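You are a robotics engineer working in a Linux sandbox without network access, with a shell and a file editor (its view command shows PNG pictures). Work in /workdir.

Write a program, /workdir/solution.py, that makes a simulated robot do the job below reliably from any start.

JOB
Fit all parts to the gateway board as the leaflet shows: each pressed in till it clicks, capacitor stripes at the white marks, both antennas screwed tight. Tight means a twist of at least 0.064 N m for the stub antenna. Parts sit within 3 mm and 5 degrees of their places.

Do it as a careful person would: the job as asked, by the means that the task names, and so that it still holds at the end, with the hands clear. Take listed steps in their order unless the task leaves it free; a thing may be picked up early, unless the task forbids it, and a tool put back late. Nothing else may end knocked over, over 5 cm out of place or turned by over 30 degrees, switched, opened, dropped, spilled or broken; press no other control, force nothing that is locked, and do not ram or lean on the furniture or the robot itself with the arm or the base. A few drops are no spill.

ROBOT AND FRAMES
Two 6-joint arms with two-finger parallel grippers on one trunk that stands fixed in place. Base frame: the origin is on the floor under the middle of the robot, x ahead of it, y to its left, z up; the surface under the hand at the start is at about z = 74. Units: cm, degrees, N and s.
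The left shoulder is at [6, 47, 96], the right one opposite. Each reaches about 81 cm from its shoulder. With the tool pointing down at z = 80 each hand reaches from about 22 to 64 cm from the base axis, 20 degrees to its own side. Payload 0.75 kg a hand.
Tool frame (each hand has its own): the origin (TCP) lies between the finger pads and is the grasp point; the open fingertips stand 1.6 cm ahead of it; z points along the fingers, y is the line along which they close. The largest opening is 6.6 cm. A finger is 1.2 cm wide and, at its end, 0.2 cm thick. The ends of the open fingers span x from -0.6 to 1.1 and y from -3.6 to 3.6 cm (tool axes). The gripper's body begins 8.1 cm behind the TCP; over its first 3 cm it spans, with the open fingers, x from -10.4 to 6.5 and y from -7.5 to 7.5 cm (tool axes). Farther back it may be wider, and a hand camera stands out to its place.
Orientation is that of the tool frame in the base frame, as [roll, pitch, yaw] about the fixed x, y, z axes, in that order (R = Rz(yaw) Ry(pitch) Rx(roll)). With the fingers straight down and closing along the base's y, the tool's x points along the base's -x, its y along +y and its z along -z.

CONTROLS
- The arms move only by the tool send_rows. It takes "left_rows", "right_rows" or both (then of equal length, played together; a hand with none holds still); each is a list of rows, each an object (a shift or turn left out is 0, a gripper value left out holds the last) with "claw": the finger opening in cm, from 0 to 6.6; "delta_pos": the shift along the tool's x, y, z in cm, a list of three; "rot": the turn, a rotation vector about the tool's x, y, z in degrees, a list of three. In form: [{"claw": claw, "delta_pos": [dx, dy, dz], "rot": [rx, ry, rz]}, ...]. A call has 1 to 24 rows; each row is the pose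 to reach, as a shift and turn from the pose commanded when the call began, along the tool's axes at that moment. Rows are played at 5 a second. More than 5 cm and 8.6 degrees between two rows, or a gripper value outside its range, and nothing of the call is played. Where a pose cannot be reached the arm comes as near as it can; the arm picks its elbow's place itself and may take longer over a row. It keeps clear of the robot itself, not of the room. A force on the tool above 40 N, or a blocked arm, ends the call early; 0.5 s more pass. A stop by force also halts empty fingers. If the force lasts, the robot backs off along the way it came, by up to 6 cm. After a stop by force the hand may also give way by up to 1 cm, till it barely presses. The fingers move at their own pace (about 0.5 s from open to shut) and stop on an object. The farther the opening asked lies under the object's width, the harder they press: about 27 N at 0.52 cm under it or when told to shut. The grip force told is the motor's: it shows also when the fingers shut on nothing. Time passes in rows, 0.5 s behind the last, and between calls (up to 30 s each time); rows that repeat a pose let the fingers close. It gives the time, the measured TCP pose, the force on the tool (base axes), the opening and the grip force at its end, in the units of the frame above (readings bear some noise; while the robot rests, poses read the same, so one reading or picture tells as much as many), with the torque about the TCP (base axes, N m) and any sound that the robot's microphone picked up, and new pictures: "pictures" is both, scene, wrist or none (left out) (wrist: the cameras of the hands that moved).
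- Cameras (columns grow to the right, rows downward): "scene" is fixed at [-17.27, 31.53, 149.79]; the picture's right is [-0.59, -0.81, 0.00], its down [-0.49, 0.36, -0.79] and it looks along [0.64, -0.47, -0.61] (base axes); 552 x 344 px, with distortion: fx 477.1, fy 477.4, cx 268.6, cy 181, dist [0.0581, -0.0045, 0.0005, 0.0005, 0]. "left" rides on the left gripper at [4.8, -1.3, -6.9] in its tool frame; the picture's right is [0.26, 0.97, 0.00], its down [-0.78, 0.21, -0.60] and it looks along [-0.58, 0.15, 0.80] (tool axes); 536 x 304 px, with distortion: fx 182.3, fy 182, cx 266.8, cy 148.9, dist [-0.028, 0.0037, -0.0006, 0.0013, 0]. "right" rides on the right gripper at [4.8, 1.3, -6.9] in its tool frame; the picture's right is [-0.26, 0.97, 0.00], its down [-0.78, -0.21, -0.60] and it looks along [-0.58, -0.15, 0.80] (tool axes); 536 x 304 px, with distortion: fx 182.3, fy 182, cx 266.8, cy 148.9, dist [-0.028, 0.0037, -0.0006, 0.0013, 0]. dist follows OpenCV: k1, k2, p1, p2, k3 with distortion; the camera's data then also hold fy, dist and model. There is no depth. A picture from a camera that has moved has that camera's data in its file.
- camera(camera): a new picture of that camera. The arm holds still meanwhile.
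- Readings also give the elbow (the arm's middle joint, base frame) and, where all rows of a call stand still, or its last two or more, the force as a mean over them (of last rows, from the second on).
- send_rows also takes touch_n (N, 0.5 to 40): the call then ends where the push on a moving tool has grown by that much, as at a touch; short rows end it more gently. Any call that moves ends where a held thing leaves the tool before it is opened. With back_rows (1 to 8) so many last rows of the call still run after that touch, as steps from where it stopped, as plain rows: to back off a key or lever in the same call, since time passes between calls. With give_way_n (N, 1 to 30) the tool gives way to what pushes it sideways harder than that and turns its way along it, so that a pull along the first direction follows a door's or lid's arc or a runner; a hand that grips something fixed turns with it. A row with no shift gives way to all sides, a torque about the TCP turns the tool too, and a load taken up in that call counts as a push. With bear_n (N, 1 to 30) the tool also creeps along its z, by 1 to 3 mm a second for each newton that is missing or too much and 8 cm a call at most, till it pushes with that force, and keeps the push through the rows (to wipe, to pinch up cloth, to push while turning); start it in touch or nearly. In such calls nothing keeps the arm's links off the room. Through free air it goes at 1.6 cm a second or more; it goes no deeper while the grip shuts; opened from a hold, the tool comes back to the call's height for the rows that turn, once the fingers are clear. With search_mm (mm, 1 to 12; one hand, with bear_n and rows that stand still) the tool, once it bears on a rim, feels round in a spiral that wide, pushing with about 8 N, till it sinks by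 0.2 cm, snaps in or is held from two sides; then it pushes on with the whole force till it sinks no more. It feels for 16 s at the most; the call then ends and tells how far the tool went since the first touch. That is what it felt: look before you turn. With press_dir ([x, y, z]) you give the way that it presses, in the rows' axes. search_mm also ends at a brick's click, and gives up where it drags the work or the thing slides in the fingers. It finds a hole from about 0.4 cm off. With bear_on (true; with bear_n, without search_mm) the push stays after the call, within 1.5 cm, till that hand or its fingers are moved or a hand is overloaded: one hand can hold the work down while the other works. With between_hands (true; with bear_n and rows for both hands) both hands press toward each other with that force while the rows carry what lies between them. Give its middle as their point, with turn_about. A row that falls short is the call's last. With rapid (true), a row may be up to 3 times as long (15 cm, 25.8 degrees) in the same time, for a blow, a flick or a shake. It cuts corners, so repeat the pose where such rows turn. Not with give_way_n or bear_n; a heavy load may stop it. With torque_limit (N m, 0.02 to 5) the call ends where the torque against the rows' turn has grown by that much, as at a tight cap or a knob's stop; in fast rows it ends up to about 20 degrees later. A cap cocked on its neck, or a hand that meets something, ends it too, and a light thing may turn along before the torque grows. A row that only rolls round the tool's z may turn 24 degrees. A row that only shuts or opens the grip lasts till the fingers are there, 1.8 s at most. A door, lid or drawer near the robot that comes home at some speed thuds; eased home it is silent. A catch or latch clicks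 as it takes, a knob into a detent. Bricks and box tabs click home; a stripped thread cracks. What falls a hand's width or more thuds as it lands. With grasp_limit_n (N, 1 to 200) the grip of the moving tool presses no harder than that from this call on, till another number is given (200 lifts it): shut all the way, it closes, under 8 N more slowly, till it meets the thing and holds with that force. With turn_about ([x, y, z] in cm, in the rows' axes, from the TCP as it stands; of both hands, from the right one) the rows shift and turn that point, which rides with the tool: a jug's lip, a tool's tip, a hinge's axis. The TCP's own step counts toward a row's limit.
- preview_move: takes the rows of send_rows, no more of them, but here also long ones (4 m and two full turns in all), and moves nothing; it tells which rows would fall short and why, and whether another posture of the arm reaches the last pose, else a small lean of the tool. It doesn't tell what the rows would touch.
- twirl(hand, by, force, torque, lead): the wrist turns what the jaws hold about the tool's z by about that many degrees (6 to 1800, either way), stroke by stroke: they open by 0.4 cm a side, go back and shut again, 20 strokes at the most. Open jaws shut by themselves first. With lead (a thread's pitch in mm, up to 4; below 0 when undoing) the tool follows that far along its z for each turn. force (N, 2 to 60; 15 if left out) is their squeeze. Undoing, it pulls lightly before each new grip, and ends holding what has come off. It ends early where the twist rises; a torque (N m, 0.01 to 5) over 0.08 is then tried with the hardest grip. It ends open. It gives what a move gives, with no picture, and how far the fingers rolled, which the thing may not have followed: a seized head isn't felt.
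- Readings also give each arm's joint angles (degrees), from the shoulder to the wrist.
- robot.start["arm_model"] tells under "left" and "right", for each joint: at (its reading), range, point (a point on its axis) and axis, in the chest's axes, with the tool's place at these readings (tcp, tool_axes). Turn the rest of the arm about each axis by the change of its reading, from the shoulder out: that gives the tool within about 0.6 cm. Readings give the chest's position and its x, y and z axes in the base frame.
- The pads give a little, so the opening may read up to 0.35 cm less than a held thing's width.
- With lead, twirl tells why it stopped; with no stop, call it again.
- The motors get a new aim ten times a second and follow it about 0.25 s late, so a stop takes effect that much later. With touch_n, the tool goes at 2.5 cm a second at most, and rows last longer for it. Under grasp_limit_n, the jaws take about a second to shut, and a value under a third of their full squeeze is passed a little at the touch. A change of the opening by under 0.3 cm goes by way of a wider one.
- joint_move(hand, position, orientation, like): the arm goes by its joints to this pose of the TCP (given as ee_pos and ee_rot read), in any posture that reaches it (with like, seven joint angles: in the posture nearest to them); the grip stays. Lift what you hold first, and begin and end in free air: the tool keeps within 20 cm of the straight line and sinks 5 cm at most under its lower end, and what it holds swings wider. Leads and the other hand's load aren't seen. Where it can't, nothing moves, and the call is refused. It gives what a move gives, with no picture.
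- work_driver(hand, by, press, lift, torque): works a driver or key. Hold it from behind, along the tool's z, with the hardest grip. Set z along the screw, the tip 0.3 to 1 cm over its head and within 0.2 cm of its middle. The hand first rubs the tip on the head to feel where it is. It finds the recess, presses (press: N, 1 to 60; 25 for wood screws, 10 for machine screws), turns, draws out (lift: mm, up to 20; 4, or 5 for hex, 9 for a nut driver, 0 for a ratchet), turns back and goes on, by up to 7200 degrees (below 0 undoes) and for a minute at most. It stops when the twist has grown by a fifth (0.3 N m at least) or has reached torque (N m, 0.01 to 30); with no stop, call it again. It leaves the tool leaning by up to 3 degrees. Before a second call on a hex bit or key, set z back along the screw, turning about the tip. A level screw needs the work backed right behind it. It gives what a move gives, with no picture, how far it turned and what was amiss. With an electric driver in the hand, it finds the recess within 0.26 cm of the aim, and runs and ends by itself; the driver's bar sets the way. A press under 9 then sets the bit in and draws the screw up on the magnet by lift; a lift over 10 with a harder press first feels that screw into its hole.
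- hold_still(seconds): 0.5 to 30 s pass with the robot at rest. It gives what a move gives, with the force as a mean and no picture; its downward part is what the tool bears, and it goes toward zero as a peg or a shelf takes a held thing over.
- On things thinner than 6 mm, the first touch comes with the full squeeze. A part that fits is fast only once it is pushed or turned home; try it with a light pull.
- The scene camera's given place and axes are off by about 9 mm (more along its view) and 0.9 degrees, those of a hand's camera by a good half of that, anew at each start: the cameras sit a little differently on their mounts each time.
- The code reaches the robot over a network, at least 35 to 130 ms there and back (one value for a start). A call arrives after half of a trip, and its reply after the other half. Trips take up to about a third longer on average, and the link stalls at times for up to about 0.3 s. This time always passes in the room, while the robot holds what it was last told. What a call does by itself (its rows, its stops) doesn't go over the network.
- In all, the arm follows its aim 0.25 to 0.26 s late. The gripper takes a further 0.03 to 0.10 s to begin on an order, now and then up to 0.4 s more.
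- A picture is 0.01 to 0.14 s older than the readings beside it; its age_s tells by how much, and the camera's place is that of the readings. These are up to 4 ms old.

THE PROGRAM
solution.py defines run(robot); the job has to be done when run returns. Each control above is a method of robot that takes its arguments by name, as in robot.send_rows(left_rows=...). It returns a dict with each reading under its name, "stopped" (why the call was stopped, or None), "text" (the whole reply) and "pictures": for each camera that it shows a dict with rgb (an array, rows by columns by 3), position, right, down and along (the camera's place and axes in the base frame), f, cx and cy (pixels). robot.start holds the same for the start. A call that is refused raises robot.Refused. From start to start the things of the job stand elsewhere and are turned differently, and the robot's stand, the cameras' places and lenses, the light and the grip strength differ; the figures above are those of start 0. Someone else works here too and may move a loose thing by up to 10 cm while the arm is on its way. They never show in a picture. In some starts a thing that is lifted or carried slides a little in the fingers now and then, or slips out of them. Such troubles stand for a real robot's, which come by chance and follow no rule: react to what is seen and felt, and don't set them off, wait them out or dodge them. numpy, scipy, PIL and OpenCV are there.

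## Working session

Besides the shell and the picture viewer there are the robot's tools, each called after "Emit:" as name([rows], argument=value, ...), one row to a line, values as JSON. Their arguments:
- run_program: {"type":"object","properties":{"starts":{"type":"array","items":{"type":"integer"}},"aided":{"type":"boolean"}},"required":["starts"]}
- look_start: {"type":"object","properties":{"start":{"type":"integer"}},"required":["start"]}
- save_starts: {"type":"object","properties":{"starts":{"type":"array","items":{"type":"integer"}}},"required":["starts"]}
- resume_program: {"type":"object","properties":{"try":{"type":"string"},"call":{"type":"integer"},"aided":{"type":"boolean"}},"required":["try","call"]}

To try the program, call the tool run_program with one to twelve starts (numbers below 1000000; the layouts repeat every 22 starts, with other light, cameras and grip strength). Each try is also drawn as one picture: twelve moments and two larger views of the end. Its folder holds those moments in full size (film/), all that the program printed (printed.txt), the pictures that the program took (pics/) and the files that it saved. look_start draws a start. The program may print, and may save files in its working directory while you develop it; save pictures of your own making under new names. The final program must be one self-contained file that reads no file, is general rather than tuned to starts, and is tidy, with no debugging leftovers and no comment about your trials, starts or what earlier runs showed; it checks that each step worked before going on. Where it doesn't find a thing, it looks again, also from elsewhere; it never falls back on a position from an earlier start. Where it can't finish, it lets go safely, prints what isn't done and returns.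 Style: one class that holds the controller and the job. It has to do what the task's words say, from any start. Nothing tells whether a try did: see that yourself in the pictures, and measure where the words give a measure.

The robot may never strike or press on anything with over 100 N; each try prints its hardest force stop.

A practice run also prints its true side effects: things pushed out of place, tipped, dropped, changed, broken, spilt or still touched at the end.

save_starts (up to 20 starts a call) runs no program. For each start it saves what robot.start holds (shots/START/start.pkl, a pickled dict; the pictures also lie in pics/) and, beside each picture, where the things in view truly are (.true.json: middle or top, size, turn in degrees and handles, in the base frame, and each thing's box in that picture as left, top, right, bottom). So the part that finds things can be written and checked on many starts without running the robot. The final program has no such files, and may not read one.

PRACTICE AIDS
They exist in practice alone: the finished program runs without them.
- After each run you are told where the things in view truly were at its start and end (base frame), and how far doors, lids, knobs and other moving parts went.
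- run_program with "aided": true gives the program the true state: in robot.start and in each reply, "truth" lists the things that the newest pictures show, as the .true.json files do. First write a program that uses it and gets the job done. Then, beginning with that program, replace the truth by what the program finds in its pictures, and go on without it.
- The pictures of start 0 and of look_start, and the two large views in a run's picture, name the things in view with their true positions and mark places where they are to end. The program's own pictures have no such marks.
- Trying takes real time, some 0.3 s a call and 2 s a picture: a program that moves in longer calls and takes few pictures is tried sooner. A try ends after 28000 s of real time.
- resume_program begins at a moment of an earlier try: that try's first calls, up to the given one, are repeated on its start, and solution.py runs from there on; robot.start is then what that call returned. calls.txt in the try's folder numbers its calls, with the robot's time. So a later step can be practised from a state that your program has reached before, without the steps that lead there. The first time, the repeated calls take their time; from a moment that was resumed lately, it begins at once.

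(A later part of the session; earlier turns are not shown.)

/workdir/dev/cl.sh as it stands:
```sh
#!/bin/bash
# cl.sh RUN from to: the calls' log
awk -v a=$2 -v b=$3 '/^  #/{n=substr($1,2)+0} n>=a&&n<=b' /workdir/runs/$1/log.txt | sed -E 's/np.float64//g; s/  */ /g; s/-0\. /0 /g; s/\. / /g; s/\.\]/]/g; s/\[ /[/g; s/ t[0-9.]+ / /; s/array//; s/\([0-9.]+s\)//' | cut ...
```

```bash
cd /workdir/dev; ./cl.sh 030_start39 517 538 200 | grep -v "^CHECK\|^PERC\|line_up" | cut -c1-190; echo; ./cl.sh 030_start45 722 740 200 | grep -v "^CHECK\|^PERC\|line_up"| cut -c1-190; echo; ./cl.sh 030_start49 90 95 200 | cut -c1-150; grep -h "stopped\|40 N" ../runs/030_start3[678]/log.txt | cut -c1-260
```

```text
 #517 travel/look_from r [10.71 -21.87 1.87] z [0.01 0.74 -0.67] F [-11 2 3] w 3.77 0.0 
 #518 rest/look_from r [10.8 -21.92 1.82] z [0.01 0.74 -0.67] F [7 -1 -2] w 6.55 0.1 
 #519 travel/look_from r [10.66 -18.19 3.53] z [0 0 -1] F [3 0 4] w 6.55 0.0 
PLAN capacitor [58.6 -38.1 75.6] up[-0.74 -0.67 0 ] m0.77 ex -> right C1 slant 46>45 w2.17+1.4 tip[0.31 0.18 1.74] y[0.5 -0.87 0 ] camup -0.7>0.7 
 #520 travel/go_over r [10.4 -18.33 6.96] z [-0.09 0.41 -0.91] F [-18 0 1] w 6.55 0.1 
 #521 travel/go_over r [10.73 -19.13 2.53] z [-0.02 0.72 -0.69] F [4 0 3] w 6.55 0.1 
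 #522 rest/grip r [10.74 -19.13 2.51] z [-0.02 0.72 -0.7 ] F [2 1 -0] w 3.53 0.0 
 #523 creep/grip r [10.3 -19.01 0.98] z [-0.02 0.72 -0.69] F [4 0 4] w 3.53 0.2 
 #524 creep/grip r [10.12 -18.99 0.01] z [-0.02 0.72 -0.69] F [4 0 3] w 3.53 0.0 
 #525 rest/grip r [10 -18.95 0.03] z [-0.02 0.72 -0.69] F [-10 1 -0] w 2.06 29.1 
 #526 lift/pick r* [10.84 -16.41 1.96] rv [53.9 97.8 -105.6] F [-2 1 -6] w 2.06 29.4 
REFIT 1 [-0.02 0 0 0 0.01 0 ] False
 #527 travel/go_over r* [9.12 -3.74 7.31] rv [19.3 33.9 -63.1] F [15 7 -3] w 2.06 29.3 
 #528 travel/go_over r* [0.03 11.89 1.16] rv [-0.2 0.1 -0.2] F [-6 -7 5] w 2.06 29.3 
REFIT 1 [0 0 0 0 0 -0] False
TROUBLE the capacitor's stripe cannot be made out
 #529 rest/recover r* [0.06 11.92 1.14] rv [-0.1 0.1 -0.1] F [0 -1 -0] w 2.06 29.4 
 #530 lift/recover r* [0.07 11.94 3.62] rv [0 0.1 -0.1] F [1 2 -6] w 2.06 29.0 
 #531 travel/go_over r* [-8.83 3.79 7.75] rv [74.4 21.3 -113.2] F [6 8 -4] w 2.06 29.5 
 #532 travel/go_over r* [-14.16 -5.27 -0.44] rv [-104.4 0.3 90.8] F [-4 -6 5] w 2.06 30.1 
REFIT 1 [-0.05 0 -0.16 0 50 0 ] False
 #533 creep/lay_down r* [-13.81 -5.7 -1.96] rv [-62.3 2.8 108.4] F [-1 -7 7] w 2.06 29.1 right hand out of reach, approached as far as the arm can: row 2 (row 2: the arm would meet the robot
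TROUBLE the right arm did not get where it was sent
 #534 rest/recover r* [-13.79 -5.68 -1.96] rv [-62.4 2.7 108.5] F [-1 -6 7] w 2.06 29.2 the right wrist leant on something, up to 6 N
 #535 lift/recover r* [-13.86 -5.74 0.05] rv [-62.7 3.4 108.3] F [3 5 -8] w 2.06 29.1 the right wrist leant on something, up to 5 N
 #536 travel/go_over r* [-13.87 -5.57 6.18] rv [-62.9 3.6 108.5] F [4 6 -7] w 2.06 29.3 
 #537 swing/travel r* [-13.76 -5.64 6.6 ] rv [-62.5 3.7 108.4] F [-1 -2 -6] w 2.06 29.3 
 #538 travel/go_over r* [-16.05 -4.57 -1.33] rv [6.5 2.4 159.3] F [1 2 3] w 2.06 29.2 
REFIT 1 [0 0 0 0 0 0] False

 #722 creep/lay_down r* [-15.74 -2.33 -2.08] rv [-61.8 73.7 61.9] F [-3 -2 12] w 3.28 30.8 
 #723 rest/let_go r [-15.42 -0.68 -0.87] z [0 0 -1] F [0 -2 -2] w 4.79 0.1 
 #724 lift/let_go r [-15.34 -0.58 2.6 ] z [0 0 -1] F [-2 0 -6] w 4.79 0.0 
 #725 travel/look_from r [-16.34 -0.21 2.4 ] z [0.1 -0.18 -0.98] F [0 -1 3] w 4.79 0.1 
 #726 rest/look_from r [-16.26 -0.19 2.39] z [0.11 -0.18 -0.98] F [1 0 -0] w 6.61 0.1 
 #727 travel/look_from r [-14.89 -2.18 2.29] z [-0.2 0.35 -0.91] F [2 1 4] w 6.61 0.1 
PLAN purple radio card [32.5 -30.7 74.4] up[-1 0 -0.01] m1.21 ex -> right M2 slant 41>50 w3.40+1.1 tip[0 0 1.74] y[0 1 0] camup 0.7>-0.8 
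 #728 travel/go_over r [-16.27 -2.2 7.05] z [-0.38 -0.16 -0.91] F [-8 -4 2] w 6.61 0.1 
 #729 travel/go_over r [-15.34 0.7 1.18] z [-0.11 -0.64 -0.76] F [-5 -6 4] w 6.61 0.2 
 #730 rest/grip r [-15.31 0.73 1.16] z [-0.11 -0.64 -0.76] F [0 0 -0] w 4.49 0.0 
 #731 creep/grip r [-15.26 0.68 -0.22] z [-0.11 -0.65 -0.75] F [-5 -6 4] w 4.49 0.0 
 #732 creep/grip r [-15.17 0.63 -1.25] z [-0.11 -0.65 -0.75] F [-6 -6 5] w 4.49 0.0 
 #733 rest/grip r [-15.21 0.65 -1.24] z [-0.11 -0.65 -0.75] F [1 1 -0] w 3.27 29.1 
 #734 lift/pick r* [-15.66 -2.3 0.82] rv [-63 74.7 61.2] F [6 7 -6] w 3.27 29.3 
REFIT 1 [0.02 0 0.01 0 -0.08 0 ] False
 #735 travel/go_over r* [-13.61 3.49 6.3 ] rv [-16.6 43 59.3] F [8 6 -3] w 3.27 29.6 
 #736 travel/go_over r* [-0.86 -5.29 10.19] rv [1.2 5.9 14 ] F [5 2 -1] w 3.27 29.7 right hand out of reach, approached as far as the arm can: row 9 (row 9: the arm can't take that pose from
TROUBLE the right arm did not get where it was sent
 #737 rest/recover r* [-0.83 -5.31 10.19] rv [1.3 5.9 13.8] F [5 2 -1] w 3.27 29.7 
 #738 lift/recover r* [-0.36 -5.18 13.11] rv [1.7 2.1 14.2] F [6 3 -3] w 3.27 29.6 
 #739 travel/go_over r* [-0.31 -5.23 13.14] rv [1.8 2 13.9] F [6 2 -2] w 3.27 29.9 
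 #740 swing/travel r* [-0.37 -5.25 13.07] rv [1.7 2.1 14 ] F [0 0 -1] w 3.27 29.4 

 #90 lift/pick r* [15.39 23.4 0.58] rv [0.5 -0.9 -64.1] F [13 10 -8] w 2.39 24.6 
REFIT 1 [0.08 0 0.05 0 -0.09 0 ] False
 #91 travel/go_over r* [10.73 1.68 7.28] rv [-22.3 9.3 -30.7] F [17 1 -3] w 2.39 25.5 
 #92 travel/go_over r* [5.94 -5.84 1.77] rv [-0.2 -0.1 -1 ] F [-13 0 4] w 2.39 24.8 
REFIT 1 [0 0 0 0 0 0] False
 #93 creep/sight_socket r* [5.76 -5.09 0.85] rv [-0.1 -0.2 -0.1] F [-7 2 3] w 2.39 25.3 
REFIT 1 [-1.21 0 -1.26 0 -54.81 0 ] False
SIGHT_SOCKET seat [5.74 -5.17 0.02] fix [-0.01 -0.01 0.02] part-seat [0.01 0.38 2.82 54.75 0.02 0.21] 
 #94 creep/line_up r* [5.94 -3.21 2.77] rv [1.2 0.6 1.2] F [2 4 -4] w 2.39 25.4 
 #95 creep/line_up r* [5.94 -3.23 2.78] rv [1 0.5 1.2] F [-8 4 1] w 2.39 25.3 
  #258 t516.9 bear/press_top r [5.13 0.84 2.8 ] z [ 0.18  0.1  -0.98] F [-1.  0.  1.] w 0.02 0.1  stops so far: 1, the hardest at 40 N | stopped in row 2 (right hand): the force on the tool passed its limit at 40 N (the readings are from after the stop); the c
  #259 t518.3 lift/press_top r [5.22 0.29 5.91] z [ 0.17  0.1  -0.98] F [ 2.  3. -6.] w 0.02 0.0  stops so far: 1, the hardest at 40 N
  #260 t519.6 rest/press_top r [5.18 0.33 5.9 ] z [ 0.17  0.1  -0.98] F [-0.  0.  1.] w 6.56 0.2  stops so far: 1, the hardest at 40 N
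  #261 t520.9 rest/press_top r [5.15 0.38 5.88] z [ 0.16  0.1  -0.98] F [6. 5. 1.] w 0.0 24.4  stops so far: 1, the hardest at 40 N
  #262 t521.7 travel/go_over r [5.15 0.38 5.88] z [ 0.16  0.1  -0.98] F [7. 5. 0.] w 0.0 25.1  stops so far: 1, the hardest at 40 N
  #263 t522.4 swing/travel r [5.13 0.37 5.89] z [ 0.16  0.1  -0.98] F [ 1.  1. -1.] w 0.0 24.5  stops so far: 1, the hardest at 40 N
  #264 t523.8 travel/go_over r [-0.63 -1.65  5.95] z [ 0.  0. -1.] F [3. 1. 3.] w 0.0 24.6  stops so far: 1, the hardest at 40 N
  #265 t524.9 creep/press_top r [-0.67 -1.69  5.05] z [ 0.  0. -1.] F [1. 2. 4.] w 0.0 24.3  stops so far: 1, the hardest at 40 N
  #266 t525.9 creep/line_up r [-0.3  -1.51  5.04] z [ 0.01 -0.   -1.  ] F [-12. -10.   0.] w 0.0 24.4  stops so far: 1, the hardest at 40 N
  #267 t526.6 creep/line_up r [-0.36 -1.44  5.11] z [ 0.  0. -1.] F [-1. -1. -1.] w 0.0 24.4  stops so far: 1, the hardest at 40 N
  #268 t527.6 dip/touch_down r [-0.48 -1.55  3.93] z [-0.01 -0.01 -1.  ] F [-1. -0.  3.] w 0.0 24.3  stops so far: 1, the hardest at 40 N
  #269 t528.5 bear/press_top r [-0.75 -1.8   3.1 ] z [-0.02 -0.02 -1.  ] F [8. 6. 8.] w 0.0 24.2  stops so far: 1, the hardest at 40 N
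  #270 t529.9 lift/press_top r [-0.68 -1.83  6.67] z [-0.02 -0.02 -1.  ] F [ 0. -2. -5.] w 0.0 23.9  stops so far: 1, the hardest at 40 N
  #271 t530.7 rest/press_top r [-0.57 -1.72  6.76] z [-0.01 -0.01 -1.  ] F [ 9.  9. -0.] w 6.57 0.1  stops so far: 1, the hardest at 40 N
  #272 t532.0 rest/press_top r [-0.59 -1.76  6.7 ] z [-0.01 -0.01 -1.  ] F [-2. -2. -1.] w 0.0 24.1  stops so far: 1, the hardest at 40 N
  #273 t533.4 travel/go_over r [-1.06  4.11  5.87] z [ 0.21  0.01 -0.98] F [1. 3. 3.] w 0.0 24.5  stops so far: 1, the hardest at 40 N
  #274 t534.7 creep/press_top r [-0.64  3.68  4.77] z [ 0.21 -0.   -0.98] F [-7. -6.  2.] w 0.0 24.0  stops so far: 1, the hardest at 40 N
  #275 t535.6 creep/line_up r [-0.41  4.04  4.82] z [ 0.21  0.   -0.98] F [-11. -12.   2.] w 0.0 23.9  stops so far: 1, the hardest at 40 N
  #276 t536.4 creep/line_up r [-0.48  4.03  4.8 ] z [ 0.2   0.   -0.98] F [ 2.  3. -2.] w 0.0 23.7  stops so far: 1, the hardest at 40 N
  #277 t537.4 dip/touch_down r [-0.69  3.89  3.8 ] z [ 0.19 -0.01 -0.98] F [-4. -5.  5.] w 0.0 23.7  stops so far: 1, the hardest at 40 N
  #278 t538.3 bear/press_top r [-0.69  3.89  3.76] z [ 0.19 -0.01 -0.98] F [-4. -4. 11.] w 0.0 23.8  stops so far: 1, the hardest at 40 N
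  #279 t539.3 bear/press_top r [-0.68  3.9   3.76] z [ 0.2  -0.   -0.98] F [ 8.  8. 21.] w 0.0 24.2  stops so far: 1, the hardest at 40 N
  #280 t540.2 bear/press_top r [-0.68  3.91  3.74] z [ 0.2   0.   -0.98] F [ 9. 12. 28.] w 0.0 23.4  stops so far: 1, the hardest at 40 N
  #281 t541.2 bear/press_top r [-0.68  3.9   3.73] z [ 0.2   0.   -0.98] F [10. 13. 33.] w 0.0 24.4  stops so far: 1, the hardest at 40 N
  #282 t542.2 bear/press_top r [-0.69  3.91  3.72] z [ 0.21  0.   -0.98] F [ 7.  8. 35.] w 0.0 23.5  stops so far: 1, the hardest at 40 N
  #283 t543.9 lift/press_top r [-0.65  3.96  7.25] z [ 0.21  0.   -0.98] F [-1. -0. -6.] w 0.0 24.0  stops so far: 1, the hardest at 40 N
  #284 t544.7 rest/press_top r [-0.55  4.04  7.3 ] z [ 0.21  0.01 -0.98] F [8. 9. 0.] w 6.59 0.0  stops so far: 1, the hardest at 40 N
  #285 t547.9 travel/park r [ -3.4  -23.87  20.32] z [ 0.08 -0.04 -1.  ] F [10.  4.  0.] w 6.59 0.1  stops so far: 1, the hardest at 40 N
  #286 t550.8 travel/park r [-18.44 -36.81  21.59] z [-0.    0.02 -1.  ] F [8. 1. 2.] w 6.59 0.1  stops so far: 1, the hardest at 40 N
  #287 t554.2 travel/look_from l [14.87 33.12  1.66] z [ 0.35 -0.2  -0.91] F [-14.   6.   3.] w 6.59 0.0  stops so far: 1, the hardest at 40 N
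  #288 t558.6 travel/look_from l [15.13 34.91  0.98] z [ 0.37 -0.64 -0.67] F [2. 0. 3.] w 6.59 0.1  stops so far: 1, the hardest at 40 N
  #289 t564.1 travel/go_over l [14.8  32.94  4.37] z [ 0.23 -0.55 -0.8 ] F [-15.   4.   3.] w 6.59 0.1  stops so far: 1, the hardest at 40 N
  #290 t568.1 travel/go_over l [14.76 31.97  3.83] z [ 0.19 -0.3  -0.93] F [-11.   5.   2.] w 6.59 0.1  stops so far: 1, the hardest at 40 N
  #291 t572.1 travel/go_over l [15.99 32.29  1.41] z [ 0.28 -0.04 -0.96] F [ 3. -1.  4.] w 6.59 0.0  stops so far: 1, the hardest at 40 N
  #292 t573.4 rest/grip l [16.01 32.3   1.39] z [ 0.28 -0.04 -0.96] F [ 2. -0. -1.] w 2.88 0.0  stops so far: 1, the hardest at 40 N
  #293 t574.6 creep/grip l [16.04 32.24 -0.03] z [ 0.29 -0.04 -0.96] F [-13.   4.   3.] w 2.88 0.0  stops so far: 1, the hardest at 40 N
  #294 t575.4 creep/line_up l [16.1  32.32  0.01] z [ 0.29 -0.03 -0.96] F [14. -6. -2.] w 2.88 0.0  stops so far: 1, the hardest at 40 N
  #295 t576.5 creep/grip l [16.23 32.26 -0.98] z [ 0.3  -0.04 -0.95] F [-4.  2.  4.] w 2.88 0.1  stops so far: 1, the hardest at 40 N
  #296 t577.3 creep/line_up l [16.21 32.28 -1.  ] z [ 0.3  -0.04 -0.95] F [18. -8. -3.] w 2.87 0.0  stops so far: 1, the hardest at 40 N
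  #297 t578.0 creep/line_up l [16.2  32.28 -1.  ] z [ 0.3  -0.04 -0.95] F [19. -7. -3.] w 2.87 0.1  stops so far: 1, the hardest at 40 N
  #298 t578.8 rest/grip l [16.23 32.4  -0.99] z [ 0.3  -0.03 -0.95] F [ 9. -4. -0.] w 1.74 32.8  stops so far: 1, the hardest at 40 N
  #299 t580.2 lift/pick l* [17.25 33.55  1.05] rv [90.1 -5.8 -5.2] F [12. -5. -6.] w 1.74 33.0  stops so far: 1, the hardest at 40 N
  #300 t584.1 travel/go_over l* [ 0.05 31.59  4.3 ] rv [46.7 74.5 61.2] F [12. -6. -4.] w 1.74 32.9  stops so far: 1, the hardest at 40 N
  #301 t587.9 travel/go_over l* [-14.51  35.3   -0.98] rv [-15.4 117.2 116.7] F [ 1. -2.  3.] w 1.74 32.9  stops so far: 1, the hardest at 40 N
  #302 t589.1 creep/lay_down l* [-14.25  35.17  -2.06] rv [-16.  117.2 116.1] F [-0.  1.  8.] w 1.74 33.0  stops so far: 1, the hardest at 40 N
  #303 t590.4 rest/let_go l [-14.04  36.43  -0.64] z [ 0.01 -0.   -1.  ] F [ 1.  1. -1.] w 3.27 0.1  stops so far: 1, the hardest at 40 N
  #304 t591.8 lift/let_go l [-13.96  36.29   2.87] z [ 0.01 -0.01 -1.  ] F [ 1. -1. -5.] w 3.27 0.1  stops so far: 1, the hardest at 40 N
  #305 t594.8 travel/look_from l [-13.61  37.22   2.08] z [-0.1  -0.18 -0.98] F [ 3. -1.  4.] w 3.27 0.1  stops so far: 1, the hardest at 40 N
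  #306 t596.0 rest/look_from l [-13.66  37.21   2.05] z [-0.1  -0.18 -0.98] F [ 1.  0. -0.] w 6.55 0.1  stops so far: 1, the hardest at 40 N
  #307 t601.1 travel/look_from l [-13.11  35.78   2.14] z [-0.2  -0.   -0.98] F [ 1. -1.  4.] w 6.55 0.1  stops so far: 1, the hardest at 40 N
  #308 t608.7 travel/go_over l [-13.74  36.54   5.26] z [-0.09  0.04 -1.  ] F [ 8. -3. -4.] w 6.55 0.1  stops so far: 1, the hardest at 40 N
  #309 t613.2 travel/go_over l [-14.23  36.93   1.75] z [ 0.    0.05 -1.  ] F [ 0. -1.  3.] w 6.55 0.1  stops so far: 1, the hardest at 40 N
  #310 t614.6 rest/grip l [-14.22  36.96   1.72] z [ 0.    0.05 -1.  ] F [-0.  2. -2.] w 3.24 0.1  stops so far: 1, the hardest at 40 N
  #311 t615.7 creep/grip l [-14.19  36.99   0.17] z [ 0.    0.06 -1.  ] F [-2.  2.  4.] w 3.24 0.0  stops so far: 1, the hardest at 40 N
  #312 t616.9 creep/grip l [-14.17  36.96  -0.94] z [ 0.    0.05 -1.  ] F [-2.  2.  5.] w 3.24 0.1  stops so far: 1, the hardest at 40 N
  #313 t618.2 rest/grip l [-14.14  36.94  -0.95] z [ 0.    0.05 -1.  ] F [1. 0. 1.] w 1.79 29.6  stops so far: 1, the hardest at 40 N
  #314 t619.5 lift/pick l* [-14.19  35.4    0.56] rv [  0.9 123.1 130.4] F [-1.  0. -6.] w 1.79 29.8  stops so far: 1, the hardest at 40 N
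  #315 t624.0 travel/go_over l* [-23.37   5.53  -1.46] rv [71.6 59.9 63.3] F [-1.  3.  3.] w 1.79 29.8  stops so far: 1, the hardest at 40 N
  #316 t625.2 creep/lay_down l* [-23.22   5.39  -2.46] rv [71.3 59.7 63.2] F [-6. 15.  7.] w 1.79 29.6  stops so far: 1, the hardest at 40 N
  #317 t626.0 rest/let_go l [-21.73   5.05  -1.06] z [ 0.05 -0.01 -1.  ] F [ 3. -7. -2.] w 3.33 0.0  stops so far: 1, the hardest at 40 N
  #318 t627.4 lift/let_go l [-21.75   5.06   2.46] z [ 0.06 -0.01 -1.  ] F [ 2. -3. -6.] w 3.33 0.0  stops so far: 1, the hardest at 40 N
  #319 t631.7 travel/look_from l [-21.21   6.06   2.03] z [-0.35 -0.2  -0.91] F [ 2. -1.  3.] w 3.33 0.0  stops so far: 1, the hardest at 40 N
  #320 t632.5 rest/look_from l [-21.21   6.06   1.91] z [-0.35 -0.2  -0.91] F [ 5. -8. -2.] w 6.6 0.1  stops so far: 1, the hardest at 40 N
  #321 t636.4 travel/look_from l [-19.99   6.04   8.21] z [-0.22 -0.18 -0.96] F [ 10. -16.  -2.] w 6.6 0.1  stops so far: 1, the hardest at 40 N
  #322 t639.9 travel/look_from l [-21.53   6.24   2.16] z [-0.1  -0.18 -0.98] F [ 1. -2.  3.] w 6.6 0.0  stops so far: 1, the hardest at 40 N
  #323 t645.3 travel/park l [-18.21  57.12  21.98] z [ 0.04 -0.01 -1.  ] F [ 7. -2.  3.] w 6.6 0.2  stops so far: 1, the hardest at 40 N
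  #324 t648.5 travel/go_over r [-11.6  -13.13  14.93] z [-0.4   0.22 -0.89] F [-9. -6.  0.] w 6.59 0.1  stops so far: 1, the hardest at 40 N
  #325 t651.5 travel/go_over r [-21.2    5.1    1.61] z [-0.71  0.14 -0.69] F [-9. -9.  5.] w 6.59 0.0  stops so far: 1, the hardest at 40 N
  #326 t652.8 rest/grip r [-21.17   5.14   1.61] z [-0.71  0.14 -0.69] F [ 0.  1. -2.] w 3.2 0.1  stops so far: 1, the hardest at 40 N
  #327 t654.0 creep/grip r [-21.15   5.1    0.12] z [-0.71  0.14 -0.69] F [ -9. -10.   5.] w 3.2 0.0  stops so far: 1, the hardest at 40 N
  #328 t654.7 creep/line_up r [-21.19   5.03   0.17] z [-0.72  0.13 -0.68] F [ 1.  1. -1.] w 3.2 0.1  stops so far: 1, the hardest at 40 N
< truncated lines 135-2421 >
... 1.] w 6.57 0.1  stops so far: 1, the hardest at 40 N
  #1559 t2721.8 travel/look_from l [-12.38  33.53  11.07] z [-0.35 -0.2  -0.91] F [-8.  6.  1.] w 6.57 0.1  stops so far: 1, the hardest at 40 N
  #1560 t2723.4 travel/look_from l [-13.85  24.61  11.04] z [-0.35 -0.2  -0.91] F [-8.  8.  0.] w 6.57 0.0  stops so far: 1, the hardest at 40 N
  #1561 t2725.7 travel/look_from l [-18.64  45.71   9.47] z [-0.74  0.   -0.67] F [ 8. -3. -4.] w 6.57 0.1  stops so far: 1, the hardest at 40 N
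  #1562 t2729.0 travel/look_from l [16.86 37.89 11.1 ] z [ 0.2  -0.35 -0.91] F [-13.   4.   1.] w 6.57 0.1  stops so far: 1, the hardest at 40 N
  #1563 t2731.2 travel/look_from l [ 4.64 53.98 11.08] z [-0.2  -0.35 -0.91] F [15.  1. -3.] w 6.57 0.0  stops so far: 1, the hardest at 40 N
  #1564 t2733.1 travel/look_from l [13.96 52.23 11.1 ] z [-0.   -0.41 -0.91] F [-19.  -1.   0.] w 6.57 0.1  stops so far: 1, the hardest at 40 N
  #1565 t2735.9 travel/look_from l [-15.46  59.8   10.06] z [-0.29 -0.51 -0.81] F [ 7.  2. -4.] w 6.57 0.0  stops so far: 1, the hardest at 40 N
  #1566 t2737.4 travel/look_from l [-8.55 58.08 11.12] z [-0.21 -0.35 -0.91] F [-8. -1.  0.] w 6.57 0.0  stops so far: 1, the hardest at 40 N
  #1567 t2739.4 travel/look_from l [11.18 56.09 11.15] z [ 0.35 -0.2  -0.92] F [-11.  -0.   1.] w 6.57 0.1  stops so far: 1, the hardest at 40 N
  #1568 t2743.7 travel/park l [-18.1   57.07  21.92] z [ 0.04  0.   -1.  ] F [8. 1. 1.] w 6.57 0.1  stops so far: 1, the hardest at 40 N
  #1569 t2746.7 travel/look_from r [-4.55 -9.51  9.64] z [-0.18  0.1  -0.98] F [-9. -7.  1.] w 6.6 0.1  stops so far: 1, the hardest at 40 N
  #1570 t2748.3 travel/look_from r [ -0.18 -10.28   9.57] z [-0.11  0.18 -0.98] F [-10.  -5.  -0.] w 6.6 0.0  stops so far: 1, the hardest at 40 N
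  #1571 t2750.2 travel/look_from r [-6.48  2.54  9.28] z [-0.21  0.35 -0.91] F [-7. -7.  2.] w 6.6 0.1  stops so far: 1, the hardest at 40 N
  #1572 t2751.4 travel/look_from r [-5.68 -0.15  9.37] z [-0.2   0.35 -0.91] F [11.  9. -3.] w 6.6 0.0  stops so far: 1, the hardest at 40 N
  #1573 t2753.3 travel/look_from r [-1.82  9.99  9.32] z [ 0.    0.41 -0.91] F [-10. -11.   2.] w 6.6 0.0  stops so far: 1, the hardest at 40 N
  #1574 t2759.9 travel/look_from r [-19.9  -46.58  10.41] z [-0.18  0.1  -0.98] F [ 7. -1. -2.] w 6.6 0.1  stops so far: 1, the hardest at 40 N
  #1575 t2761.5 travel/look_from r [ -9.65 -47.98  10.81] z [-0.11  0.18 -0.98] F [-7.  3.  0.] w 6.6 0.2  stops so far: 1, the hardest at 40 N
  #1576 t2762.9 travel/look_from r [ -1.69 -46.92  10.87] z [ 0.18  0.11 -0.98] F [-8.  1.  1.] w 6.6 0.0  stops so far: 1, the hardest at 40 N
  #1577 t2765.0 travel/look_from r [  8.89 -47.01  10.52] z [ 0.41  0.   -0.91] F [-9.  0.  2.] w 6.6 0.0  stops so far: 1, the hardest at 40 N
  #1578 t2766.6 travel/look_from r [ 16.61 -44.97  10.4 ] z [ 0.41  0.01 -0.91] F [-13.   0.   1.] w 6.6 0.0  stops so far: 1, the hardest at 40 N
  #1579 t2769.9 travel/look_from r [-20.12 -25.09  10.55] z [-0.18  0.1  -0.98] F [ 5.  2. -3.] w 6.6 0.1  stops so far: 1, the hardest at 40 N
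  #1580 t2771.5 travel/look_from r [-11.86 -24.39  10.5 ] z [-0. -0. -1.] F [-6. -5.  1.] w 6.6 0.1  stops so far: 1, the hardest at 40 N
  #1581 t2773.2 travel/look_from r [ -3.08 -18.94  10.56] z [ 0.  0. -1.] F [-8. -5.  0.] w 6.6 0.1  stops so far: 1, the hardest at 40 N
  #1582 t2775.4 travel/look_from r [ 17.92 -27.8   10.46] z [ 0.41 -0.   -0.91] F [-14.  -2.   0.] w 6.6 0.1  stops so far: 1, the hardest at 40 N
  #1583 t2776.7 travel/look_from r [ 18.4  -31.26  10.57] z [ 0.41  0.   -0.91] F [16.  3. -2.] w 6.6 0.1  stops so far: 1, the hardest at 40 N
  #1584 t2778.5 travel/look_from r [  8.52 -23.85  10.88] z [ 0.01  0.21 -0.98] F [12.  2. -2.] w 6.6 0.2  stops so far: 1, the hardest at 40 N
  #1585 t2780.6 travel/look_from r [ 11.25 -12.57  10.52] z [ 0.35  0.2  -0.91] F [ 8.  3. -1.] w 6.6 0.1  stops so far: 1, the hardest at 40 N
  #1586 t2783.6 travel/look_from r [-22.12  -0.76  10.61] z [-0.21  0.   -0.98] F [ 7.  8. -3.] w 6.6 0.0  stops so far: 1, the hardest at 40 N
  #1587 t2785.7 travel/look_from r [-8.82 -1.79 10.72] z [-0.2   0.35 -0.91] F [-4. -3.  2.] w 6.6 0.1  stops so far: 1, the hardest at 40 N
  #1588 t2788.1 travel/look_from r [15.69 -5.04 10.42] z [ 0.35  0.2  -0.91] F [-18. -10.  -1.] w 6.6 0.1  stops so far: 1, the hardest at 40 N
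  #1589 t2791.6 travel/look_from r [-19.59  19.43  10.68] z [-0.2   0.35 -0.92] F [ 8. 14. -3.] w 6.6 0.1  stops so far: 1, the hardest at 40 N
  #1590 t2793.8 travel/look_from r [-12.76  17.56  10.76] z [ 0.1   0.18 -0.98] F [-10. -18.  -1.] w 6.6 0.0  stops so far: 1, the hardest at 40 N
  #1591 t2795.7 travel/look_from r [-16.19  23.34  10.64] z [ 0.    0.41 -0.91] F [ -8. -15.   0.] w 6.6 0.1  stops so far: 1, the hardest at 40 N
  #1592 t2798.3 travel/look_from r [-12.92  13.33  10.92] z [-0.1   0.18 -0.98] F [11. 18. -2.] w 6.6 0.1  stops so far: 1, the hardest at 40 N
  #1593 t2801.2 travel/look_from r [10.32  7.72  9.36] z [ 0.38  0.64 -0.67] F [2. 1. 4.] w 6.6 0.0  stops so far: 1, the hardest at 40 N
  #1594 t2803.4 travel/look_from r [14.39  2.17  9.2 ] z [ 0.37  0.65 -0.67] F [-12.  -6.   2.] w 6.6 0.2  stops so far: 1, the hardest at 40 N
  #1595 t2807.5 travel/park r [-18.23 -36.78  21.68] z [ 0.    0.06 -1.  ] F [7. 2. 1.] w 6.6 0.1  stops so far: 1, the hardest at 40 N
  #1596 t2809.7 travel/look_from l [-21.21  43.7   11.07] z [-0.35 -0.21 -0.91] F [1. 0. 4.] w 6.57 0.0  stops so far: 1, the hardest at 40 N
  #1597 t2810.9 travel/look_from l [-21.    39.63  10.99] z [-0.36 -0.2  -0.91] F [-7.  5.  1.] w 6.57 0.1  stops so far: 1, the hardest at 40 N
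  #1598 t2813.2 travel/look_from l [ 1.23 42.   11.08] z [-0.11 -0.18 -0.98] F [-12.   2.   0.] w 6.57 0.0  stops so far: 1, the hardest at 40 N
  #1599 t2814.4 travel/look_from l [-0.51 39.75 11.34] z [-0.18 -0.1  -0.98] F [-11.   5.  -1.] w 6.57 0.0  stops so far: 1, the hardest at 40 N
  #1600 t2815.7 travel/look_from l [ 1.75 39.74 11.5 ] z [-0.18 -0.1  -0.98] F [-12.   4.  -0.] w 6.57 0.0  stops so far: 1, the hardest at 40 N
  #1601 t2820.1 travel/look_from l [19.38 34.27 11.12] z [ 0.41  0.   -0.91] F [-21.  10.  -1.] w 6.57 0.0  stops so far: 1, the hardest at 40 N
  #1602 t2821.7 travel/look_from l [18.43 26.64 10.19] z [ 0.59  0.   -0.81] F [ 21. -13.  -3.] w 6.57 0.1  stops so far: 1, the hardest at 40 N
  #1603 t2825.0 travel/look_from l [-10.58  46.85  11.06] z [-0.    0.4  -0.92] F [ 8. -5. -3.] w 6.57 0.1  stops so far: 1, the hardest at 40 N
  #1604 t2827.2 travel/look_from l [10.94 52.22 10.97] z [ 0.35  0.21 -0.91] F [-12.   2.   0.] w 6.57 0.1  stops so far: 1, the hardest at 40 N
  #1605 t2830.1 travel/look_from l [-23.36  55.87  11.11] z [-0.21  0.35 -0.91] F [ 7. -2. -2.] w 6.57 0.1  stops so far: 1, the hardest at 40 N
  #1606 t2833.9 travel/look_from l [20.12 45.91 11.19] z [ 0.35  0.21 -0.91] F [-21.   4.  -1.] w 6.57 0.0  stops so far: 1, the hardest at 40 N
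  #1607 t2836.4 travel/look_from l [-2.5  55.84 11.14] z [-0.2   0.35 -0.91] F [12. -2. -2.] w 6.57 0.0  stops so far: 1, the hardest at 40 N
  #1608 t2841.4 travel/park l [-18.12  56.92  21.91] z [ 0.04 -0.   -1.  ] F [ 8. -1.  2.] w 6.57 0.0  stops so far: 1, the hardest at 40 N
  #1609 t2844.4 travel/look_from r [-4.64 -9.58  9.55] z [-0.18  0.1  -0.98] F [-8. -7.  0.] w 6.6 0.1  stops so far: 1, the hardest at 40 N
  #1610 t2845.9 travel/look_from r [  0.51 -10.66   9.48] z [-0.18  0.1  -0.98] F [-12.  -6.  -0.] w 6.6 0.0  stops so far: 1, the hardest at 40 N
  #1611 t2847.5 travel/look_from r [  4.95 -14.67   9.59] z [-0.1   0.19 -0.98] F [2. 2. 1.] w 6.6 0.1  stops so far: 1, the hardest at 40 N
  #1612 t2850.3 travel/look_from r [-1.34  5.67  9.39] z [-0.21  0.35 -0.91] F [-13. -12.   1.] w 6.6 0.0  stops so far: 1, the hardest at 40 N
  #1613 t2851.6 travel/look_from r [-0.78  6.79  9.28] z [-0.21  0.35 -0.91] F [-15. -14.   0.] w 6.6 0.0  stops so far: 1, the hardest at 40 N
  #1614 t2853.2 travel/look_from r [-0.35 -0.91  9.39] z [-0.35  0.2  -0.91] F [18. 14. -2.] w 6.6 0.1  stops so far: 1, the hardest at 40 N
  #1615 t2859.3 travel/look_from r [-16.31 -48.12   9.27] z [-0.74 -0.   -0.67] F [2. 0. 3.] w 6.6 0.0  stops so far: 1, the hardest at 40 N
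  #1616 t2860.6 travel/look_from r [-13.6  -48.31   9.13] z [-0.74 -0.   -0.67] F [-8.  1.  2.] w 6.6 0.1  stops so far: 1, the hardest at 40 N
  #1617 t2861.8 travel/look_from r [-11.4  -47.16   9.23] z [-0.74 -0.   -0.67] F [-9.  1.  2.] w 6.6 0.1  stops so far: 1, the hardest at 40 N
  #1618 t2863.1 travel/look_from r [ -9.27 -44.66   9.15] z [-0.74 -0.01 -0.67] F [-10.   0.   2.] w 6.6 0.1  stops so far: 1, the hardest at 40 N
  #1619 t2864.3 travel/look_from r [ -7.45 -44.22   9.17] z [-0.74 -0.01 -0.67] F [-11.   1.   1.] w 6.6 0.1  stops so far: 1, the hardest at 40 N
  #1620 t2866.1 travel/look_from r [  6.18 -47.02  10.62] z [-0.35 -0.21 -0.91] F [-15.   0.   1.] w 6.6 0.0  stops so far: 1, the hardest at 40 N
  #1621 t2868.2 travel/look_from r [  8.51 -32.2   10.6 ] z [-0.35 -0.21 -0.91] F [-18.  -4.  -0.] w 6.6 0.1  stops so far: 1, the hardest at 40 N
  #1622 t2870.6 travel/look_from r [ 11.09 -28.58  10.59] z [-0.21  0.   -0.98] F [23.  5. -0.] w 6.6 0.2  stops so far: 1, the hardest at 40 N
  #1623 t2872.9 travel/look_from r [ -4.96 -25.22   9.78] z [-0.59 -0.   -0.81] F [12.  3. -4.] w 6.6 0.0  stops so far: 1, the hardest at 40 N
  #1624 t2874.1 travel/look_from r [ -3.7  -27.41   9.78] z [-0.59 -0.   -0.81] F [-12.  -2.   2.] w 6.6 0.1  stops so far: 1, the hardest at 40 N
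  #1625 t2875.6 travel/look_from r [ -3.67 -26.45  10.64] z [-0.41 -0.   -0.91] F [11.  3. -2.] w 6.6 0.0  stops so far: 1, the hardest at 40 N
  #1626 t2876.8 travel/look_from r [ -3.62 -28.95  10.7 ] z [-0.41 -0.   -0.91] F [11.  4. -2.] w 6.6 0.1  stops so far: 1, the hardest at 40 N
  #1627 t2879.3 travel/look_from r [-20.32 -11.01   9.98] z [-0.51 -0.3  -0.81] F [ 2.  2. -2.] w 6.6 0.1  stops so far: 1, the hardest at 40 N
  #1628 t2880.7 travel/look_from r [-21.01  -9.1   10.57] z [-0.36 -0.21 -0.91] F [ 6.  7. -3.] w 6.6 0.1  stops so far: 1, the hardest at 40 N
  #1629 t2881.9 travel/look_from r [-19.13  -8.66  10.67] z [-0.35 -0.2  -0.91] F [-8. -7.  0.] w 6.6 0.0  stops so far: 1, the hardest at 40 N
  #1630 t2884.4 travel/look_from r [  4.25 -16.04  10.89] z [-0.21 -0.   -0.98] F [-14.  -6.   1.] w 6.6 0.1  stops so far: 1, the hardest at 40 N
  #1631 t2887.0 travel/look_from r [-15.99   6.35  10.69] z [-0.4   0.   -0.92] F [ 1. -1.  2.] w 6.6 0.1  stops so far: 1, the hardest at 40 N
  #1632 t2888.3 travel/look_from r [-18.52   5.    10.62] z [-0.41 -0.   -0.91] F [10. 12. -2.] w 6.6 0.0  stops so far: 1, the hardest at 40 N
  #1633 t2889.5 travel/look_from r [-19.5    8.53  10.57] z [-0.41 -0.   -0.91] F [ -8. -13.   1.] w 6.6 0.0  stops so far: 1, the hardest at 40 N
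  #1634 t2891.0 travel/look_from r [-15.54   3.99  10.54] z [-0.41 -0.   -0.91] F [10. 14. -2.] w 6.6 0.1  stops so far: 1, the hardest at 40 N
  #1635 t2894.0 travel/look_from r [ 13.8  -10.25  10.64] z [ 0.2   0.35 -0.92] F [-12.  -4.   1.] w 6.6 0.1  stops so far: 1, the hardest at 40 N
  #1636 t2895.7 travel/look_from r [ 7.41 -5.21 10.62] z [ 0.2   0.35 -0.91] F [13.  7. -3.] w 6.6 0.0  stops so far: 1, the hardest at 40 N
  #1637 t2898.3 travel/look_from r [-12.06  16.27  10.68] z [-0.    0.41 -0.91] F [ -6. -10.  -0.] w 6.6 0.1  stops so far: 1, the hardest at 40 N
  #1638 t2899.7 travel/look_from r [-15.94  15.5   10.7 ] z [ 0.    0.41 -0.91] F [ 8. 13. -3.] w 6.6 0.0  stops so far: 1, the hardest at 40 N
  #1639 t2903.0 travel/look_from r [9.36 9.41 9.23] z [ 0.37  0.65 -0.67] F [-13. -10.   3.] w 6.6 0.1  stops so far: 1, the hardest at 40 N
  #1640 t2908.0 travel/park r [-18.31 -36.68  21.66] z [-0.    0.06 -1.  ] F [6. 1. 1.] w 6.6 0.0  stops so far: 1, the hardest at 40 N
  #1641 t2910.6 travel/look_from l [-22.6   31.51  10.93] z [-0.35 -0.2  -0.91] F [-6.  6.  1.] w 6.57 0.0  stops so far: 1, the hardest at 40 N
  #1642 t2912.3 travel/look_from l [-25.84  23.21  11.  ] z [-0.35 -0.2  -0.91] F [-4.  7.  1.] w 6.57 0.0  stops so far: 1, the hardest at 40 N
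  #1643 t2916.5 travel/look_from l [14.15 18.27  9.61] z [ 0.37 -0.64 -0.67] F [-15.   7.   3.] w 6.57 0.0  stops so far: 1, the hardest at 40 N
  #1644 t2918.9 travel/look_from l [ 8.36 35.36 11.07] z [-0.2  -0.35 -0.91] F [ 3. -1. -5.] w 6.57 0.0  stops so far: 1, the hardest at 40 N
  #1645 t2920.7 travel/look_from l [ 5.49 23.88 11.1 ] z [-0.   -0.41 -0.91] F [17. -9. -2.] w 6.57 0.0  stops so far: 1, the hardest at 40 N
  #1646 t2923.2 travel/look_from l [-10.42  42.14  11.09] z [-0.1  -0.18 -0.98] F [ 9. -3. -2.] w 6.57 0.1  stops so far: 1, the hardest at 40 N
  #1647 t2925.6 travel/look_from l [16.64 48.48 10.28] z [ 0.3  -0.51 -0.81] F [-14.  -2.   1.] w 6.57 0.0  stops so far: 1, the hardest at 40 N
  #1648 t2926.9 travel/look_from l [16.56 51.23 10.33] z [ 0.3  -0.51 -0.81] F [-7. -1.  1.] w 6.57 0.0  stops so far: 1, the hardest at 40 N
  #1649 t2928.5 travel/look_from l [12.97 40.08 11.04] z [ 0.2  -0.36 -0.91] F [17. -2. -2.] w 6.57 0.1  stops so far: 1, the hardest at 40 N
  #1650 t2931.0 travel/look_from l [-4.62 56.21 10.97] z [ 0.   -0.21 -0.98] F [10.  1. -4.] w 6.57 0.1  stops so far: 1, the hardest at 40 N
  #1651 t2933.0 travel/look_from l [-23.46  57.43  10.93] z [ 0.   -0.21 -0.98] F [ 7. -0. -1.] w 6.57 0.0  stops so far: 1, the hardest at 40 N
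  #1652 t2936.3 travel/look_from l [15.48 60.82 10.18] z [ 0.51 -0.29 -0.81] F [-12.  -2.   1.] w 6.57 0.1  stops so far: 1, the hardest at 40 N
  #1653 t2940.4 travel/park l [-0.68 55.79 19.18] z [ 0.25 -0.23 -0.94] F [ 9.  2. -1.] w 6.57 0.1  stops so far: 1, the hardest at 40 N
  #1654 t2943.8 travel/park l [-18.16  56.89  21.86] z [ 0.05  0.   -1.  ] F [7. 1. 2.] w 6.57 0.0  stops so far: 1, the hardest at 40 N
  #1655 t2946.8 travel/look_from r [ -3.08 -10.36   9.35] z [-0.35  0.2  -0.91] F [-10.  -6.   2.] w 6.6 0.0  stops so far: 1, the hardest at 40 N
  #1656 t2948.2 travel/look_from r [  0.53 -10.61   9.57] z [-0.18  0.11 -0.98] F [-11.  -7.   1.] w 6.6 0.0  stops so far: 1, the hardest at 40 N
  #1657 t2949.9 travel/look_from r [  4.77 -14.65   9.57] z [-0.11  0.18 -0.98] F [-12.  -4.   0.] w 6.6 0.1  stops so far: 1, the hardest at 40 N
  #1658 t2952.5 travel/look_from r [-2.76  6.17  9.31] z [-0.01  0.4  -0.91] F [ -9. -10.   1.] w 6.6 0.1  stops so far: 1, the hardest at 40 N
  #1659 t2953.8 travel/look_from r [-3.13  4.43  9.4 ] z [-0.    0.41 -0.91] F [10. 11. -3.] w 6.6 0.1  stops so far: 1, the hardest at 40 N
  #1660 t2955.4 travel/look_from r [-9.13 11.39  9.32] z [-0.    0.4  -0.91] F [-7. -9.  1.] w 6.6 0.1  stops so far: 1, the hardest at 40 N
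  #1661 t2957.9 travel/look_from r [5.02 9.51 9.14] z [ 0.3   0.51 -0.81] F [-9. -8.  2.] w 6.6 0.0  stops so far: 1, the hardest at 40 N
  #1662 t2964.2 travel/park r [-18.18 -36.65  21.77] z [ 0.    0.05 -1.  ] F [7. 3. 1.] w 6.6 0.1  stops so far: 1, the hardest at 40 N
```

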